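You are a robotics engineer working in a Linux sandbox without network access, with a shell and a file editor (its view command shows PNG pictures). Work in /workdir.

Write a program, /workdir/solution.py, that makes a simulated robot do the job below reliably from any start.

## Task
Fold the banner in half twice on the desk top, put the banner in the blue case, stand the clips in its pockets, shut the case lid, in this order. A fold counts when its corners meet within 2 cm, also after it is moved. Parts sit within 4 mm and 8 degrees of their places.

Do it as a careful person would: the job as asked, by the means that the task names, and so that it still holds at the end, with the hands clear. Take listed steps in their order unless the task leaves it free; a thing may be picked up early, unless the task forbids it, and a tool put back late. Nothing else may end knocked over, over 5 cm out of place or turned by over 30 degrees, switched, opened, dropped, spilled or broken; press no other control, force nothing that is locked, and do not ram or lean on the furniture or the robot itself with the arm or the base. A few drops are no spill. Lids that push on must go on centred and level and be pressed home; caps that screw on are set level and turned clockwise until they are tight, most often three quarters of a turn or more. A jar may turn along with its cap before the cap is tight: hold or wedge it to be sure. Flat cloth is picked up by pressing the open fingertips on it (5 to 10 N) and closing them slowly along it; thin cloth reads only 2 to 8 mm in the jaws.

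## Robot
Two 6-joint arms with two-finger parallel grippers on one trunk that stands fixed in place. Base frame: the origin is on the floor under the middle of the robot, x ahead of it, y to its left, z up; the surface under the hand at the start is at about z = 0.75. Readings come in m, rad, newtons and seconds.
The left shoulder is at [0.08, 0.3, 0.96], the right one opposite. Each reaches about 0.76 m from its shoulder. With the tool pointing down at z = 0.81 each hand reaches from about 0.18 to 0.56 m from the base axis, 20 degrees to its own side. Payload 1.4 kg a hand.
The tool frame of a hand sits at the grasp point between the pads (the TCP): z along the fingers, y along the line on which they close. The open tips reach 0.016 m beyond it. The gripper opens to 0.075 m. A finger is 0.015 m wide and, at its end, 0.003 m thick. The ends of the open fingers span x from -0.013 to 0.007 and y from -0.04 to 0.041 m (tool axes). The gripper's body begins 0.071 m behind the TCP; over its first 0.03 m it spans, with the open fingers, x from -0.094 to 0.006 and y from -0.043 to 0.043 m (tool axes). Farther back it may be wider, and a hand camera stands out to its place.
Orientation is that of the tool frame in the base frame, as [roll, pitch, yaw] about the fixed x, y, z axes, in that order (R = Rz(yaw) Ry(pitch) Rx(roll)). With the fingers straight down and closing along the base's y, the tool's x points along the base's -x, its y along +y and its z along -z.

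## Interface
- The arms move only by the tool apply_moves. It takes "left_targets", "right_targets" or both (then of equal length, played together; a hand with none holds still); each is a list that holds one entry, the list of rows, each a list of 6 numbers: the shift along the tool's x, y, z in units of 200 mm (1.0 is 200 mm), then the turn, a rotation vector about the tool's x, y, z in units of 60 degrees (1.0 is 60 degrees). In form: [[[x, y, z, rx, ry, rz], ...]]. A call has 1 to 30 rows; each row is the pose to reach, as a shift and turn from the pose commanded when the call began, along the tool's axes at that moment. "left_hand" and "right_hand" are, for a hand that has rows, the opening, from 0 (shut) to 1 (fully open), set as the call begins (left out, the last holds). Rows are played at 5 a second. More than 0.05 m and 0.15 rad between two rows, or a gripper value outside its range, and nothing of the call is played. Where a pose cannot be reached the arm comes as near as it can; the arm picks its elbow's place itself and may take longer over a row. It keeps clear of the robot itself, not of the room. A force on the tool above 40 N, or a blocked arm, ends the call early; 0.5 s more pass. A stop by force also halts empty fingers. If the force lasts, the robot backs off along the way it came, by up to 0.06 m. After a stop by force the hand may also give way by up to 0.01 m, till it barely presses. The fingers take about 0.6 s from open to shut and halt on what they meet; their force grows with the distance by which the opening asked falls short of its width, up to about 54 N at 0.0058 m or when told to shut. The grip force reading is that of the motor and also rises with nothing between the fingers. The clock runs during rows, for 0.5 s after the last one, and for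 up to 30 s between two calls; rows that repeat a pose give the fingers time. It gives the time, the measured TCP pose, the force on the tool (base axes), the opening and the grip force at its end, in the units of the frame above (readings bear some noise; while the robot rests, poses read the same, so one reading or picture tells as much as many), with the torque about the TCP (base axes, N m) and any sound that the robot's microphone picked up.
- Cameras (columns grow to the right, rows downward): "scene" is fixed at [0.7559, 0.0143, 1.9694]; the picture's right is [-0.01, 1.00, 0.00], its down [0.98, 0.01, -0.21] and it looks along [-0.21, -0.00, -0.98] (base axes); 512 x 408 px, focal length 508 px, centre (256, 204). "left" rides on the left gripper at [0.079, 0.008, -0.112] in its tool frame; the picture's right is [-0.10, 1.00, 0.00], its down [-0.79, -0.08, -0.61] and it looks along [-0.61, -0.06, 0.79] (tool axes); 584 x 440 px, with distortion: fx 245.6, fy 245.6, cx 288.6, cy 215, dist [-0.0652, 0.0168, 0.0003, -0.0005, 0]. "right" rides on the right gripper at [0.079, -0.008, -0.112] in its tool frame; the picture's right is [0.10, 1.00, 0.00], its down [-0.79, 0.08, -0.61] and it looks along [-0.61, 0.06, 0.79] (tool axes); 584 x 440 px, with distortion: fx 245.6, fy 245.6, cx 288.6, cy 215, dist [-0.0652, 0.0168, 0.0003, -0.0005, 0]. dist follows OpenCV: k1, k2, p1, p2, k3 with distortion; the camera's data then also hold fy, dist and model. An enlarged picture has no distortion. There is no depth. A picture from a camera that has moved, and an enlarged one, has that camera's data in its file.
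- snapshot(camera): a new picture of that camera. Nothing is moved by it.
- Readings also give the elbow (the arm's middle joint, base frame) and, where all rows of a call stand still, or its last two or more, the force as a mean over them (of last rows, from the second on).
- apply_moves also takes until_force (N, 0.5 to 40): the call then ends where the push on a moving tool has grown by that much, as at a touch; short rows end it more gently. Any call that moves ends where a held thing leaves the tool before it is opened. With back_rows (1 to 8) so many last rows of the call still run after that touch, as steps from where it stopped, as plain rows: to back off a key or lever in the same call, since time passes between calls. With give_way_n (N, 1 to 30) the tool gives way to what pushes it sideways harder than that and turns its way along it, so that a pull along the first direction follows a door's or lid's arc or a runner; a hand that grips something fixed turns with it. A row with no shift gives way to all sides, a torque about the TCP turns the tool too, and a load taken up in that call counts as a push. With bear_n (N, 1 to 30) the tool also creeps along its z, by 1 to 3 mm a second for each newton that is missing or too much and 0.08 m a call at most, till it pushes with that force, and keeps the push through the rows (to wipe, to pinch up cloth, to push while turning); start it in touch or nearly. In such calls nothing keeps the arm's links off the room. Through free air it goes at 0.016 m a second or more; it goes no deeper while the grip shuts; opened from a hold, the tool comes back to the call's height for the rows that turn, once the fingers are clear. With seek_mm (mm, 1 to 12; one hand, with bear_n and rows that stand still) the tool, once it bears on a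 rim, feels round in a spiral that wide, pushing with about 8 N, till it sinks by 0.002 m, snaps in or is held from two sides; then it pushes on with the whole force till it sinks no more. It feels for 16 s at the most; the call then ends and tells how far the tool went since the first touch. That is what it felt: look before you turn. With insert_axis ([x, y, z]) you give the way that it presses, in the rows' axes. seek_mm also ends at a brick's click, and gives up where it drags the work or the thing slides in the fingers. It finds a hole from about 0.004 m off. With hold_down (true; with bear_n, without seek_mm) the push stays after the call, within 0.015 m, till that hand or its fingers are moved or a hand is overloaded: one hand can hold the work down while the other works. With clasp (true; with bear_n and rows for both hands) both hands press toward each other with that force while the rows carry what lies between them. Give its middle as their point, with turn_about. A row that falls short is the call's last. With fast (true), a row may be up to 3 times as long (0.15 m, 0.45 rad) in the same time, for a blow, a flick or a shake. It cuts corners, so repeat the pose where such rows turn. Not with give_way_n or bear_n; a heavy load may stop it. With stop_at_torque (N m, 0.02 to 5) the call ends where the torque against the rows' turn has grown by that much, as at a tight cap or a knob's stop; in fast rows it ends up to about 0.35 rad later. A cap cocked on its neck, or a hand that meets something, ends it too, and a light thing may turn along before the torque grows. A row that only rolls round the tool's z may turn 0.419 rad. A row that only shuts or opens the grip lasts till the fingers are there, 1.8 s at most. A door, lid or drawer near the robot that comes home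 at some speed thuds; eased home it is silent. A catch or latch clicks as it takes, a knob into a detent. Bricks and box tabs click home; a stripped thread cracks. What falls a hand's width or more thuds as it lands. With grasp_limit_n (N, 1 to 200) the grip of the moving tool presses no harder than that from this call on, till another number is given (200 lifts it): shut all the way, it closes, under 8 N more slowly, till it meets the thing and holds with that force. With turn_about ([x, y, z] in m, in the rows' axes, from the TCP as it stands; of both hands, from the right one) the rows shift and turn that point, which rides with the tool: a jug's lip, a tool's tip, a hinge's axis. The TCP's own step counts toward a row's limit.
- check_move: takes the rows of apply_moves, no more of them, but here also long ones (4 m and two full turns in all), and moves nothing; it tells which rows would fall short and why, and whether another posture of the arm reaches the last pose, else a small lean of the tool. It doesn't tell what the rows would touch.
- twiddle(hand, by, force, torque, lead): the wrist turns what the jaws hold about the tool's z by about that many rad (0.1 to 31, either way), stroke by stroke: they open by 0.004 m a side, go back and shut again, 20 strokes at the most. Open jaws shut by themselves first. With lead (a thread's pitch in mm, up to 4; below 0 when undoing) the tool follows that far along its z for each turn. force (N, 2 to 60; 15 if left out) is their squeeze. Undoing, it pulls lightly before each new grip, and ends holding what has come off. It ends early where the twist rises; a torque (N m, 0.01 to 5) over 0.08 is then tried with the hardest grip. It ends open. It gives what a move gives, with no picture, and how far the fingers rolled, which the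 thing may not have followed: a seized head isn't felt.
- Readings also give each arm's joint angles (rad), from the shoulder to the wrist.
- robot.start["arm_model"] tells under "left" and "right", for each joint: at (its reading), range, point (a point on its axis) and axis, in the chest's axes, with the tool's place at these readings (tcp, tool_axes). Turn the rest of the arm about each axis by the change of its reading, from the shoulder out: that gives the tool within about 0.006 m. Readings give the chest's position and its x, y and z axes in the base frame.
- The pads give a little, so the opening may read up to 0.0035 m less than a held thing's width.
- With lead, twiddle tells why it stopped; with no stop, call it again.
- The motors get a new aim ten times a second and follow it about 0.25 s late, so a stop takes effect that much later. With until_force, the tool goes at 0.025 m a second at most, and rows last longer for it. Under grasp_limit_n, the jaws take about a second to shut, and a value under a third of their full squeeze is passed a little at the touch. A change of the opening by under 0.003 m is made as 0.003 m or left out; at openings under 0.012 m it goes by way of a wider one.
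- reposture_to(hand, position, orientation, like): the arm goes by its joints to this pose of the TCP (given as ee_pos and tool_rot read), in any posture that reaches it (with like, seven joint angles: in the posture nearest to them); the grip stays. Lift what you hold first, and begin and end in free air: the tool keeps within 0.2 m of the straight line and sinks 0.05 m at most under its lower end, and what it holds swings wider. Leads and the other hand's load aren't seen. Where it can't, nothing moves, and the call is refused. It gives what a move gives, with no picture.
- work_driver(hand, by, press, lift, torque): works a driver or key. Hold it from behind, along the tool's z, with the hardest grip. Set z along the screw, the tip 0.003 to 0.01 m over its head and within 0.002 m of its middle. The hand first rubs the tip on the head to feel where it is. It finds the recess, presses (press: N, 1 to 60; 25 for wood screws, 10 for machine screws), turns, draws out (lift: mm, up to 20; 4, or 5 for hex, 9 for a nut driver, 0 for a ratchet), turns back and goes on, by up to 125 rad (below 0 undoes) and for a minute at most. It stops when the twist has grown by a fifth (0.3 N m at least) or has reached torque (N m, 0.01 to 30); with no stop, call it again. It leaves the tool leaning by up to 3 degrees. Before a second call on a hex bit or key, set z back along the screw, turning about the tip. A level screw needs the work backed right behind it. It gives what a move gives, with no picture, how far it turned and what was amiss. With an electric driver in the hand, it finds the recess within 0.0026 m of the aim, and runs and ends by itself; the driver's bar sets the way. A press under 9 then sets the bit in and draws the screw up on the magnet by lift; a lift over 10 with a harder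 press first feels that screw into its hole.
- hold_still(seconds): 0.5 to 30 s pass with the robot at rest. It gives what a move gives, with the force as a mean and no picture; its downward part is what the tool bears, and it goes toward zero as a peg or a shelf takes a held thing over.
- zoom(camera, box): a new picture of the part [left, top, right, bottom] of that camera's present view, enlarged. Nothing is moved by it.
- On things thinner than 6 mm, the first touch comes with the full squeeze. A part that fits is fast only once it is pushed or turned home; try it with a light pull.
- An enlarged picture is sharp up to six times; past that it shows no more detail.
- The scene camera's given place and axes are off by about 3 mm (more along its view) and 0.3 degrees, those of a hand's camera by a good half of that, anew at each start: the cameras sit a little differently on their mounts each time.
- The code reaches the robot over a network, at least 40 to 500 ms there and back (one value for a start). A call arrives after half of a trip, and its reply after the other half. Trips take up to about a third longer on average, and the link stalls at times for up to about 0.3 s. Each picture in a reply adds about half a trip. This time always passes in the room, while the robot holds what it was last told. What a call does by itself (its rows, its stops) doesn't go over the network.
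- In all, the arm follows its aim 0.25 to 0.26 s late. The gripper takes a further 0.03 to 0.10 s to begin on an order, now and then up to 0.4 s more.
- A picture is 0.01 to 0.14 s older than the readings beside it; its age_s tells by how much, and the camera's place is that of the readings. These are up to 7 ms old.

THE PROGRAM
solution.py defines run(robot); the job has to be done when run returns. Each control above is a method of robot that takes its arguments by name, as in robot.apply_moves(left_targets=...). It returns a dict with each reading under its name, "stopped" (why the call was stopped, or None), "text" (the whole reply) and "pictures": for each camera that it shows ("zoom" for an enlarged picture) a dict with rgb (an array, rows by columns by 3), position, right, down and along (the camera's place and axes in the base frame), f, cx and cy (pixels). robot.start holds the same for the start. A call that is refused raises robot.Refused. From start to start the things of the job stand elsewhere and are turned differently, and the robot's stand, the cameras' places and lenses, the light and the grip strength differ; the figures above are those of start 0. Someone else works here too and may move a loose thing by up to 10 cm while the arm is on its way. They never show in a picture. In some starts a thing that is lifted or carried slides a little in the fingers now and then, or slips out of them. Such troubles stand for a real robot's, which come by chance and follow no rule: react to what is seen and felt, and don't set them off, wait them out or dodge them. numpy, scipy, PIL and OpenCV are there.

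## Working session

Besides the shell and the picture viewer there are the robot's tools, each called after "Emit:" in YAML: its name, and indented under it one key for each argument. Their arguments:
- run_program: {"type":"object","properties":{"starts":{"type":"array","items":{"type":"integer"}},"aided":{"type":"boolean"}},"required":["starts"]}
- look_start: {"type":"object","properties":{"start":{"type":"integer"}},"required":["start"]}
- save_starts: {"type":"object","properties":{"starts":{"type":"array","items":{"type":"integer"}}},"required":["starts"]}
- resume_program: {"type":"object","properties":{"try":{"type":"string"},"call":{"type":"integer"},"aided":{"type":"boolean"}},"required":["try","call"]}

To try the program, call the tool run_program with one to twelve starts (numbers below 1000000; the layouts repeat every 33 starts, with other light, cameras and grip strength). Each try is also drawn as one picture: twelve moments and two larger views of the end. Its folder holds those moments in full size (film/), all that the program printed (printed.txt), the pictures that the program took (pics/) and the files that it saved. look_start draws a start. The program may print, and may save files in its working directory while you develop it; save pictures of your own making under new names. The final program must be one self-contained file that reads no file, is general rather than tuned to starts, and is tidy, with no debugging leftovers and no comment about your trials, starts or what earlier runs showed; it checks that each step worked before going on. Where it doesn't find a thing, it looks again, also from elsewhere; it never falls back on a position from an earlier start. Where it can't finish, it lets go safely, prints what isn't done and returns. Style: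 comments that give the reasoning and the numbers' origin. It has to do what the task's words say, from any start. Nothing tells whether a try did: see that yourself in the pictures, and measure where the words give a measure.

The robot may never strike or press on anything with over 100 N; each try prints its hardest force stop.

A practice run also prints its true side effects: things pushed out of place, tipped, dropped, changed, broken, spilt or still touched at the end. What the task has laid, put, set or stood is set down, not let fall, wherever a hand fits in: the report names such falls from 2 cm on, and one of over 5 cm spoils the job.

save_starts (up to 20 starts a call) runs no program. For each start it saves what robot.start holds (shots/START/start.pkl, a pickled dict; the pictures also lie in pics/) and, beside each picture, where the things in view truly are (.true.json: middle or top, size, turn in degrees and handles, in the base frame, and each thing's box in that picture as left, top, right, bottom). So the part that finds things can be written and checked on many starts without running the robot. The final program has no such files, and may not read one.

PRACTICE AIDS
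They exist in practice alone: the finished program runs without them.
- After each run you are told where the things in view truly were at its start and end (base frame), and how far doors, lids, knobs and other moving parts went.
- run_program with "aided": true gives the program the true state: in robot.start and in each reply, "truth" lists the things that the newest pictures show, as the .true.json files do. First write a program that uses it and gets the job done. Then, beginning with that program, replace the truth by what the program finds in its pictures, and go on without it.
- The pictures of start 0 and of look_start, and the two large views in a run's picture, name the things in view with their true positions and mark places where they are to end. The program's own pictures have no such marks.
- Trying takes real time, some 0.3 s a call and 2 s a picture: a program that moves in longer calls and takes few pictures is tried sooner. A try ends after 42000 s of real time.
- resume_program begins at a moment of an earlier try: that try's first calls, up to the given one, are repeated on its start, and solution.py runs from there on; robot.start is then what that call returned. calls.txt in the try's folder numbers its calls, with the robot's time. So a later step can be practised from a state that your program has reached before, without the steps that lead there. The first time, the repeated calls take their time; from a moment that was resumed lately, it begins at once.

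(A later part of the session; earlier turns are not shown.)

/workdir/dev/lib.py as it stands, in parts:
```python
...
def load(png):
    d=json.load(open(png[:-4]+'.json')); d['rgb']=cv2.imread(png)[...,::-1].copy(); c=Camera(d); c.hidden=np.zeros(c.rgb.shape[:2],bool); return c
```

```bash
cd /workdir; tail -n +9 runs/045_start7/log.txt | cut -c1-220; ls runs/045_start7 runs/045_start7/pics | grep -v json | tr '\n' ' '
```

```text
[310.1|246]    down [[-125,204,-11],[-120,209,-11],[-119,-208,-11],[-121,-206,-11]] span 377
[317.7|279] sheet [354,139] -0.0 w 416 d [146,147,147,147,145] ext [149,419] corners [('5', 90), ('3', 90)] A 0.061
[317.7|279] FOLD1 true 7 True top-bottom l,r ['[5,5,0]', '[-2,2,0]'] [[-1,203,1],[4,208,1],[6,-209,1],[4,-207,1]]
[317.7|279] checkpoint fold1_406 406
[317.7|282] plan 0 [372,139] [(-0.15, -0.45), (np.float64(0.75), 0.15)] ('[407,262]', np.float64(-1.5)) 1.3
[338.1|405] pinch l [508,138] ang 180 yaw -0 tilt 0.0 askew 90  press -1,0,-1 shut -6,0,-2 up -1,-2,21 gap 0.002
[345.9|461]   keel ridge [[15,193,1],[18,199,1],[24,-196,1],[23,-195,1]] [0.0403, 0.0399]
[350.6|474]    hover r [-2,1,0]
[359.0|535]    risen 12 [-1,1,1]
[363.2|563]    shut [3,6,7] 0.0023
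[363.2|568]   keel miss [[11,188,1],[13,192,1],[17,-187,1],[17,-188,2]] [0.0403, 0.0023]
[367.9|597]    risen 10 [0,-1,0]
[372.5|634]    shut [3,2,4] 0.0023
[372.5|638]   keel miss [[7,183,1],[9,186,1],[17,-188,1],[17,-188,1]] [0.0403, 0.0023]
[377.6|681]    risen 8 [0,0,1]
[382.1|724]    shut [1,4,5] 0.0026
[382.1|729]   keel right [[8,183,1],[9,186,1],[17,-188,1],[17,-189,2]] [0.0403, 0.0026]
[387.6|789]    hover l [2,1,-1]
[398.1|931]    risen 4 [0,1,0]
[402.6|1023]    shut [-2,2,3] 0.0026
[402.6|1030]   keel left [[30,185,2],[31,188,1],[19,-187,1],[20,-188,1]] [0.0026, 0.003]
[414.1|1201]    still [[-6,-57,-202],[8,-51,-210],[9,-51,-209],[10,-53,-207]] span 115
[430.5|1467]    down [[-177,-61,-16],[-180,-59,-17],[-176,-60,-18],[-174,-62,-18]] span 113
[442.1|1614]    opened 7 [[7,-56,3],[4,-54,2],[9,-56,1],[11,-57,1]]
[445.2|1650] sheet [418,260] -1.39 w 148 d [212,211,211,211,211] ext [186,152] corners [('1', 91), ('4', 87)] A 0.024
[445.2|1650] FOLD2 true 6 True [[5,-71,3],[2,-70,2],[6,-71,1],[8,-71,1]]
[445.2|1650] checkpoint fold2_494 494
[445.2|1656] case [430,-315] [ -0.3 104.8] 0.93
[448.0|1681]    risen 8 [0,0,1]
[450.7|1713]    shut [0,1,1] 0.0033
[460.8|1840]    inside 7 [[-41,86,7],[-41,91,6],[-39,91,5],[-37,92,5]]
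[469.7|1891] sheet [446,-209] -1.37 w 119 d [213,214,214,212,212] ext [219,157] corners [('0', 38), ('3', 90)] A 0.027
[469.7|1891] STOWED x [-43,146] y [-111,119] [0.0, 0.0, 0.0, 0.0, 0.0] 0.89 [1,0,-1,-2,0,4]
[469.7|1891] FOLD3 true 7 False [[9,-59,7],[4,-58,6],[4,-56,5],[3,-54,5]]
[469.7|1891] checkpoint fold3_509 509
[469.7|1892] case [430,-315] [ -0.3 104.8] 0.93
[482.4|2017] pinch r [465,-320] ang 180 yaw -0 tilt 0.3 askew 90  press -4,-1,7 shut 5,8,7 up -1,-0,23 gap 0.0017
[489.4|2146] TIME UP
runs/045_start7: calls.txt ck_flat_385.pkl ck_fold1_406.pkl ck_fold2_494.pkl ck_fold3_509.pkl film film.png log.txt pics printed.txt shot01.jpg shot02.jpg shot03.jpg shot04.jpg shot05.jpg solution.py view01.jpg view02.jpg view03.jpg view04.jpg view05.jpg  runs/045_start7/pics: 210_zoom.png 213_zoom.png 214_zoom.png 223_left.png 224_right.png 228_scene.png 230_scene.png 235_zoom.png 236_zoom.png 245_left.png 252_zoom.png 255_right.png 264_right.png 268_right.png 269_zoom.png 275_right.png 279_right.png 280_zoom.png 285_right.png 289_right.png 290_zoom.png 295_left.png 306_left.png 310_left.png 311_zoom.png 316_scene.png 320_scene.png 327_right.png 329_zoom.png 330_zoom.png 333_right.png 335_right.png 339_right.png 344_right.png 346_zoom.png 347_zoom.png 356_right.png 
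```

```bash
cd /workdir && python3 - <<'P'
import cv2,numpy as np
d='runs/045_start7/'
ims=[cv2.rotate(cv2.imread(d+f'pics/{n}.png'),cv2.ROTATE_180) for n in ('268_right','335_right','339_right','344_right')]+[cv2.imread(d+'view05.jpg'),cv2.imread(d+'pics/347_zoom.png')]
ims=[cv2.resize(np.clip(i*1.3,0,255).astype(np.uint8),(584,440)) for i in ims]
cv2.imwrite('v/a.png',np.vstack([np.hstack(ims[:3]),np.hstack(ims[3:])]))
P
cat src/40_eyes.py src/27_models.py
```

```text
# ---------------------------------------------------------------------------------------------
# Looking
# ---------------------------------------------------------------------------------------------

# Drawn back and aside, the hands hide least of the desk from the scene camera.
PARKED = {hand: (np.array([0.16, 0.5 * SIDE[hand], 1.0]), tool(0.9 * SIDE[hand])) for hand in HANDS}


class Eyes:
    """Takes pictures with the cameras' true places, and keeps track of the case."""

    def __init__(self, robot, arms):
        self.robot, self.arms = robot, arms
        self.overview = Camera(robot.start["pictures"]["scene"])
        self.scene_error = np.zeros(6)
        self.mount_error = {hand: np.zeros(6) for hand in HANDS}
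        self.case = self.first_case = None

    def scene(self, points=None):
        """A picture of the scene camera, enlarged to just hold the given points."""
        if points is None:
            camera = Camera(self.robot.snapshot(camera="scene")["pictures"]["scene"])
        else:
            pixels, size = self.overview.pixels(points), np.array(self.overview.rgb.shape[1::-1])
            low = np.clip(np.floor(pixels.min(0)) - 3, 0, size - 20)
            high = np.clip(np.ceil(pixels.max(0)) + 4, low + 20, size)
            camera = Camera(self.robot.zoom(camera="scene", box=[int(v) for v in (*low, *high)])["pictures"]["zoom"])
        camera = camera.moved(self.scene_error, self.overview.position)
        camera.hidden = self._behind_arms(camera, HANDS)
        return camera

    def from_hand(self, hand):
        arms = self.arms
        camera = Camera(self.robot.snapshot(camera=hand)["pictures"][hand])
        (read_at, read_axes), (point, axes) = arms.reading(hand), arms.pose(hand)
        camera = camera.moved(np.append(point - read_at, turn_between(read_axes, axes)), read_at)
        camera = camera.moved((self.mount_error[hand].reshape(2, 3) @ axes.T).ravel(), point)
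        # The outline of fingers and gripper, traced in a picture and taken back into the tool's axes.
        mask = np.zeros(camera.rgb.shape[:2], np.uint8)
        finger = np.array([[0.007, 0, 0.017], [0.007, 0.004, 0.017], [-0.005, 0.016, -0.015], [-0.028, 0.06, -0.038],
                           [-0.045, 0.05, -0.055], [-0.045, 0, -0.04]]) + [0, arms.gap(hand) / 2, 0]
        body = np.array([[x, y, z] for x, z in ((-0.03, -0.038), (-0.06, -0.13)) for y in (-0.075, 0.075)])
        for part in (finger, finger * [1, -1, 1], body):
            fill_hull(mask, camera.pixels(point + part @ axes.T))
        camera.hidden = cv2.dilate(mask, disc(3)) > 0
        return camera

    def _behind_arms(self, camera, hands):
        """The pixels that the arms may hide, from generous boxes round their links."""
        mask = np.zeros(camera.rgb.shape[:2], np.uint8)
        cube = box_corners([-1] * 3, [1] * 3)
        for hand in hands:
            point, axes = self.arms.pose(hand)
            links = [np.append(ARM_ROOT[hand], SHOULDER_Z), np.array(self.arms.state[hand + "_elbow"]),
                     point - axes @ (WRIST_TO_TCP + [0, 0, WRIST_LINK]), point - axes @ (WRIST_TO_TCP - [0, 0, 0.05])]
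            for start, end, girth in zip(links, links[1:], (0.04, 0.04, 0.05)):
                fill_hull(mask, camera.pixels(np.vstack([start + girth * cube, end + girth * cube])))
            half = self.arms.gap(hand) / 2
            fingers = np.vstack([box_corners([-0.013, -half - 0.004, 0], [0.007, half + 0.004, TIP]),
                                 box_corners([-0.085, -0.06, -0.11], [0.006, 0.06, -0.06])])
            for part in (fingers, box_corners([0, -0.03, -0.16], [0.105, 0.03, -0.09])):
                fill_hull(mask, camera.pixels(point + part @ axes.T))
        return mask > 0

    def find_case(self, camera):
        """Look for the open case all over the desk, and fit it in an enlarged picture. Returns whether it was found."""
        colour = blueness(camera.rgb)
        chart = Chart([0.1, -0.9], [0.8, 0.5], FRAME_TOP, 0.005)
        seen = camera.sample(np.where(camera.hidden, 0, colour - 0.5).astype(np.float32), chart.points)
        # From above it is a blue square with a grey frame round four pockets, and bare desk before and beside it.
        offsets = np.stack(np.meshgrid(*[np.arange(-0.22, 0.221, 0.005)] * 2, indexing="ij"), -1)
        yaws, scores = np.radians(np.arange(-36, 37, 6)), []
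        for yaw in yaws:
            x, y = np.moveaxis(offsets @ yawed(yaw)[:2, :2], -1, 0)
            out = np.maximum(abs(x), abs(y)) - CASE_HALF
            pocket = (abs(x - POCKET_X) < POCKET_HALF[0]) & (np.abs(y[..., None] - POCKET_YS).min(-1) < POCKET_HALF[1])
            pattern = np.select([(out > 0.02) & (out < 0.05) & (x < 0), out > 0, pocket, x < DIVIDER_X[0]], [-1, 0, 2, -2], 1)
            scores.append(cv2.filter2D(seen, -1, pattern.astype(np.float32), borderType=cv2.BORDER_CONSTANT))
        score, yaw = np.max(scores, 0), yaws[np.argmax(scores, 0)]
        peaks = np.argwhere(score == ndimage.maximum_filter(score, 9))
        peaks = sorted(map(tuple, peaks), key=lambda peak: -score[peak])[:6]
        # Other blue things look much the same at this coarse scale; the edges tell them apart.
        fits = [self._fit_case(camera, Case(*chart.points[peak][:2], yaw[peak]), (8, 5, 3)) for peak in peaks]
        if not self.check_case(max(fits, key=lambda fit: fit[1])[0]):
            return False
        self.first_case = self.first_case or self.case
        return True

    def check_case(self, *guesses):
        """Fit the case, which is light and may have been pushed, in an enlarged picture. Returns whether it fits."""
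        camera = self.scene(guesses[0].point(box_corners([-0.18, -0.17, 0], [0.2, 0.17, 0.1])))
        camera.hidden |= covered(camera.rgb)
        case, match = max((self._fit_case(camera, guess, (12, 6, 3)) for guess in guesses), key=lambda fit: fit[1])
        log('case', mm(case.place), np.degrees([case.yaw, case.lid]).round(1), round(match, 2))
        if match > 0.5:
            self.case = case
        return match > 0.5

    @staticmethod
    def _fit_case(camera, guess, reaches):
        numbers, _, match = fit_edges(lambda v: (Case(*v).solid(), camera), [*guess.place, guess.yaw, guess.lid],
                                      [0.03, 0.03, 0.2, 0.05], blueness(camera.rgb), reaches, camera.hidden)
        return Case(*numbers), match

    def register(self, camera, pivot, spread, reaches):
        """How a camera has to be shifted and turned to see the case where it stands."""
        solid = self.case.solid()
        return fit_edges(lambda change: (solid, camera.moved(change, pivot)), np.zeros(6), spread,
                         blueness(camera.rgb), reaches, camera.hidden)

    def case_from(self, hand, camera):
        """The case's origin and axes as they are to a hand, from its picture; None if the case isn't made out."""
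        point, camera = self.arms.pose(hand)[0], copy(camera)
        camera.hidden = camera.hidden | covered(camera.rgb)
        change, _, match = self.register(camera, point, [0.006] * 3 + [0.02] * 3, (14, 8, 4, 3))
        log('  case from hand', mm(change[:3]), np.degrees(change[3:]).round(1), round(match, 2))
        # The hand truly is elsewhere by that change, so to the hand the case seems off the other way.
        back = turn(-change[3:])
        origin = point + back @ (at(self.case.place, 0) - point - change[:3])
        return (origin, back @ yawed(self.case.yaw)) if match > 0.45 else None

    def desk(self, low, high):
        """An enlarged picture of a part of the desk."""
        return self.without_lid(self.scene(box_corners(at(low, 0), at(high, 0.03))))

    def without_lid(self, camera):
        """The picture with the lid masked, whose purple label and orange tab are like banner and clips."""
        mask = camera.hidden.astype(np.uint8)
        for length, half in ((LID_LENGTH, CASE_HALF), (TAB_END + 0.015, TAB_HALF + 0.015)):
            spots = product(np.linspace(0, length, 7), np.linspace(-half, half, 7), (-0.005, 0.005))
            points = np.array([self.case.on_lid(*spot) for spot in spots])
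            in_view = (points - camera.position) @ camera.axes[:, 2] > 0.35 * np.linalg.norm(points - camera.position, axis=1)
            if in_view.any():
                fill_hull(mask, camera.pixels(points[in_view]))
        camera.hidden = mask > 0
        return camera

    def banner(self, camera=None):
        """The banner as it lies on the desk to the left of the case."""
        low, high = self.first_case.place + [-0.21, 0.1], self.first_case.place + [0.36, 0.84]
        return BannerView(camera or self.desk(low, high), low, high)

    def banner_near(self, hand, place, height, reach=0.13):
        """The banner round a place, as that hand's camera shows it."""
        view = BannerView(self.without_lid(self.from_hand(hand)), place - reach, place + reach, height)
        dbg_near(view, hand)
        return view

    def clips(self, camera=None):
        """The clips on the desk to the left of the case."""
        low, high = self.first_case.place + [-0.2, 0.14], self.first_case.place + [0.42, 0.95]
        camera = camera or self.desk(low, high)
        clips = [fit_clip(camera, place, mask) for place, mask in orange_patches(camera) if ((low < place) & (place < high)).all()]
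        log('clips', [(mm(c.place), round(np.degrees(c.yaw)), round(c.match, 2)) for c in clips])
        return [clip for clip in clips if clip.match > 0.25]

    def clips_at_case(self):
        """The pockets in which a clip is seated, and the other clips in the case and before it."""
        case = self.case
        camera = self.desk(*np.sort(case.point([[-0.18, -0.16, 0], [0.1, 0.16, 0]])[:, :2], 0))
        filled, astray = [], []
        for place, mask in orange_patches(camera):
            y = case.local(at(place, 0))[1]
            pocket = min(POCKET_YS, key=lambda pocket: abs(pocket - y))
            if norm(place - case.point([POCKET_X, pocket, 0])[:2]) < 0.02 and seated_in(camera, at(case.place, 0), yawed(case.yaw), pocket):
                filled.append(pocket)
            elif abs(y) < 0.14:
                astray.append(fit_clip(camera, place, mask, CASE_FLOOR))
        log('clips at case', filled, [(mm(self.case.local(at(c.place, 0))[:2] - [POCKET_X, 0]), round(np.degrees(c.yaw)), round(c.match, 2)) for c in astray])
        return filled, astray
# ---------------------------------------------------------------------------------------------
# The case and the clips
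# ---------------------------------------------------------------------------------------------

# The case's own frame lies on the desk under its middle, with x toward the hinge.
# The sizes were measured by fitting these boxes to pictures from many sides.
CASE_HALF, CASE_INSIDE, CASE_RIM, CASE_FLOOR = 0.1277, 0.125, 0.044, 0.004
FRAME_TOP, DIVIDER_X = 0.015, (-0.0675, -0.0625)
BAY_X = (DIVIDER_X[1] + CASE_INSIDE) / 2  # the middle of the banner's part of the case
POCKET_X, POCKET_YS, POCKET_HALF = -0.0962, (-0.09, -0.03, 0.03, 0.09), (0.0137, 0.0212)
HINGE = np.array([0.131, 0.0, 0.046])
LID_OPEN, LID_LENGTH = np.radians(105), 0.258
TAB_END, TAB_HALF = 0.28, 0.03
CLIP_HALF, CLIP_HEIGHT, CLIP_WALL = (0.02, 0.0125), 0.03, 0.004


def case_body():
    """Floor, divider, walls, rounded corners and the grey frame. The pockets' edges show at the frame's top."""
    outer, inner, end, foot = CASE_HALF, CASE_INSIDE, 0.122, 0.004
    boxes = [([-inner, -inner, 0.003], [inner, inner, CASE_FLOOR], 1),
             ([DIVIDER_X[0], -inner, foot], [DIVIDER_X[1], inner, FRAME_TOP + 0.002], 1)]
    for near, far in ((-outer, -inner), (inner, outer)):
        boxes += [([near, -end, foot], [far, end, CASE_RIM], 1), ([-end, near, foot], [end, far, CASE_RIM], 1)]
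    for x, y in product((-0.124, 0.124), repeat=2):
        boxes.append(([x - 0.0022, y - 0.0022, foot], [x + 0.0022, y + 0.0022, CASE_RIM], 1))
    front, back = POCKET_X - POCKET_HALF[0], POCKET_X + POCKET_HALF[0]
    for near, far in ((-inner, front), (back, DIVIDER_X[0])):
        boxes.append(([near, -inner, CASE_FLOOR], [far, inner, FRAME_TOP], 0))
    cuts = [-inner] + [y + side * POCKET_HALF[1] for y in POCKET_YS for side in (-1, 1)] + [inner]
    boxes += [([front, cuts[k], CASE_FLOOR], [back, cuts[k + 1], FRAME_TOP], k % 2) for k in range(len(cuts) - 1)]
    return Solid.of(boxes, 0.007)


CASE_BODY = case_body()
# The lid as it lies when shut, seen from the hinge.
CASE_LID = Solid.of([([-LID_LENGTH, -0.1272, -0.002], [-0.001, 0.1272, 0.002], 1)], 0.007)


class Case:
    """Where the case stands and how far its lid is open."""

    def __init__(self, x, y, yaw, lid=LID_OPEN):
        self.place, self.yaw, self.lid = np.array([x, y]), yaw, lid

    def point(self, local):
        return at(self.place, 0) + np.asarray(local) @ yawed(self.yaw).T

    def local(self, points):
        return (np.asarray(points) - at(self.place, 0)) @ yawed(self.yaw)

    def solid(self):
        return (CASE_BODY + CASE_LID.placed(HINGE, turn([0, self.lid, 0]))).placed(at(self.place, 0), yawed(self.yaw))

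    def on_lid(self, radius, y=0.0, above=0.0):
        """The point of the lid this far from the hinge."""
        return self.point(HINGE + turn([0, self.lid, 0]) @ [-radius, y, above])

    def clearance(self, hand, pose, walls=True):
        """How far the arm stays from the lid, and from the case's body."""
        middles, radii = arm_spheres(hand, pose)
        local = self.local(middles)
        from_hinge = (local - HINGE) @ turn([0, self.lid, 0])
        beyond = [np.abs(from_hinge + [TAB_END / 2, 0, 0]) - [TAB_END / 2, CASE_HALF, 0.004]]
        if walls:
            beyond.append(np.abs(local) - [CASE_HALF, CASE_HALF, CASE_RIM])
        return float((np.linalg.norm(np.maximum(beyond, 0), axis=-1) - radii).min())


# A clip is a channel that is open upward and at its ends; its frame lies under its middle, x along it.
CLIP = Solid.of([([-CLIP_HALF[0], near, 0], [CLIP_HALF[0], far, top], 1) for near, far, top in (
    (-CLIP_HALF[1], CLIP_WALL - CLIP_HALF[1], CLIP_HEIGHT), (CLIP_HALF[1] - CLIP_WALL, CLIP_HALF[1], CLIP_HEIGHT),
    (CLIP_WALL - CLIP_HALF[1], CLIP_HALF[1] - CLIP_WALL, CLIP_WALL))], 0.003)
```

View /workdir/v/a.png

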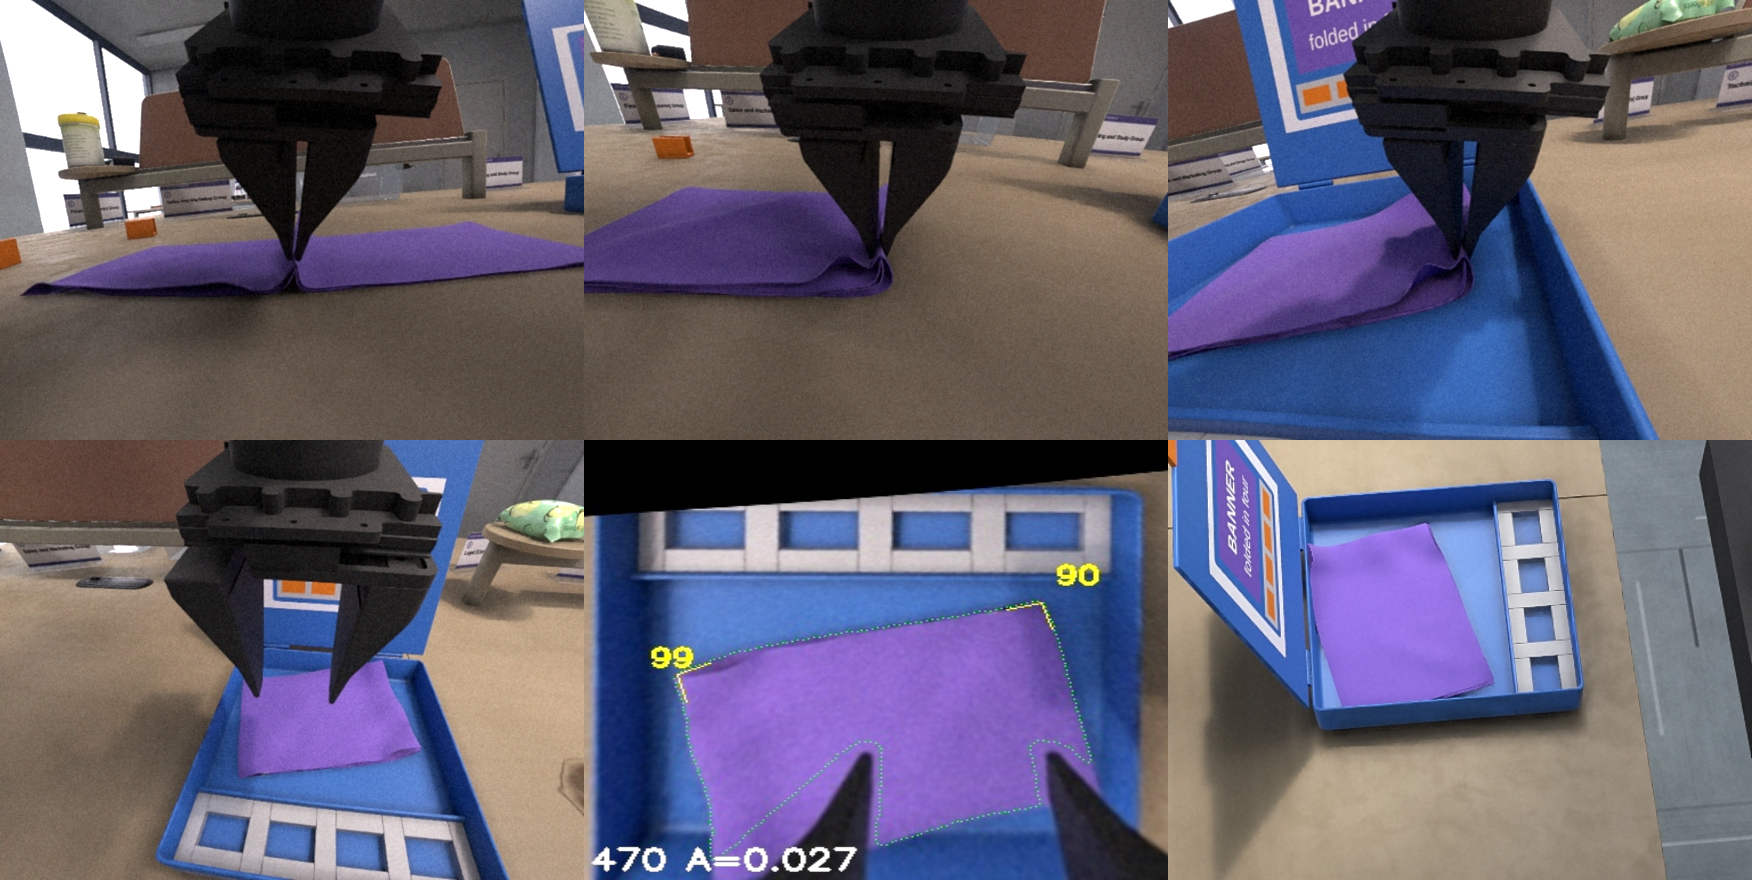

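```bash
cd /workdir && python3 - <<'P'
import cv2,numpy as np
d='runs/045_start7/'
ims=[cv2.imread(d+'shot04.jpg'),cv2.imread(d+'shot05.jpg'),cv2.imread(d+'pics/329_zoom.png')]+[cv2.rotate(cv2.imread(d+f'pics/{n}.png'),cv2.ROTATE_180) for n in ('289_right','327_right','333_right')]
ims=[cv2.resize(np.clip(i*1.2,0,255).astype(np.uint8),(584,440)) for i in ims]
cv2.imwrite('v/a.png',np.vstack([np.hstack(ims[:3]),np.hstack(ims[3:])]))
P
python3 - <<'P'
import json
for n in ('289_right','327_right','333_right','335_right','339_right'):
    d=json.load(open(f'/workdir/runs/045_start7/pics/{n}.json')); print(n,d['position'],d['along'])
P
ls runs/045_start7/pics/*.true.json 2>/dev/null | head -3
```

```text
289_right [0.2278, 0.1267, 0.8029] [0.9843, 0.1147, -0.1347]
327_right [0.2392, 0.0546, 0.8426] [0.8919, 0.158, -0.4239]
333_right [0.2928, 0.0558, 0.8401] [0.887, 0.1562, -0.4347]
335_right [0.2932, 0.0563, 0.8412] [0.8847, 0.1571, -0.4388]
339_right [0.3369, -0.4266, 0.841] [0.8907, 0.1722, -0.4208]
```

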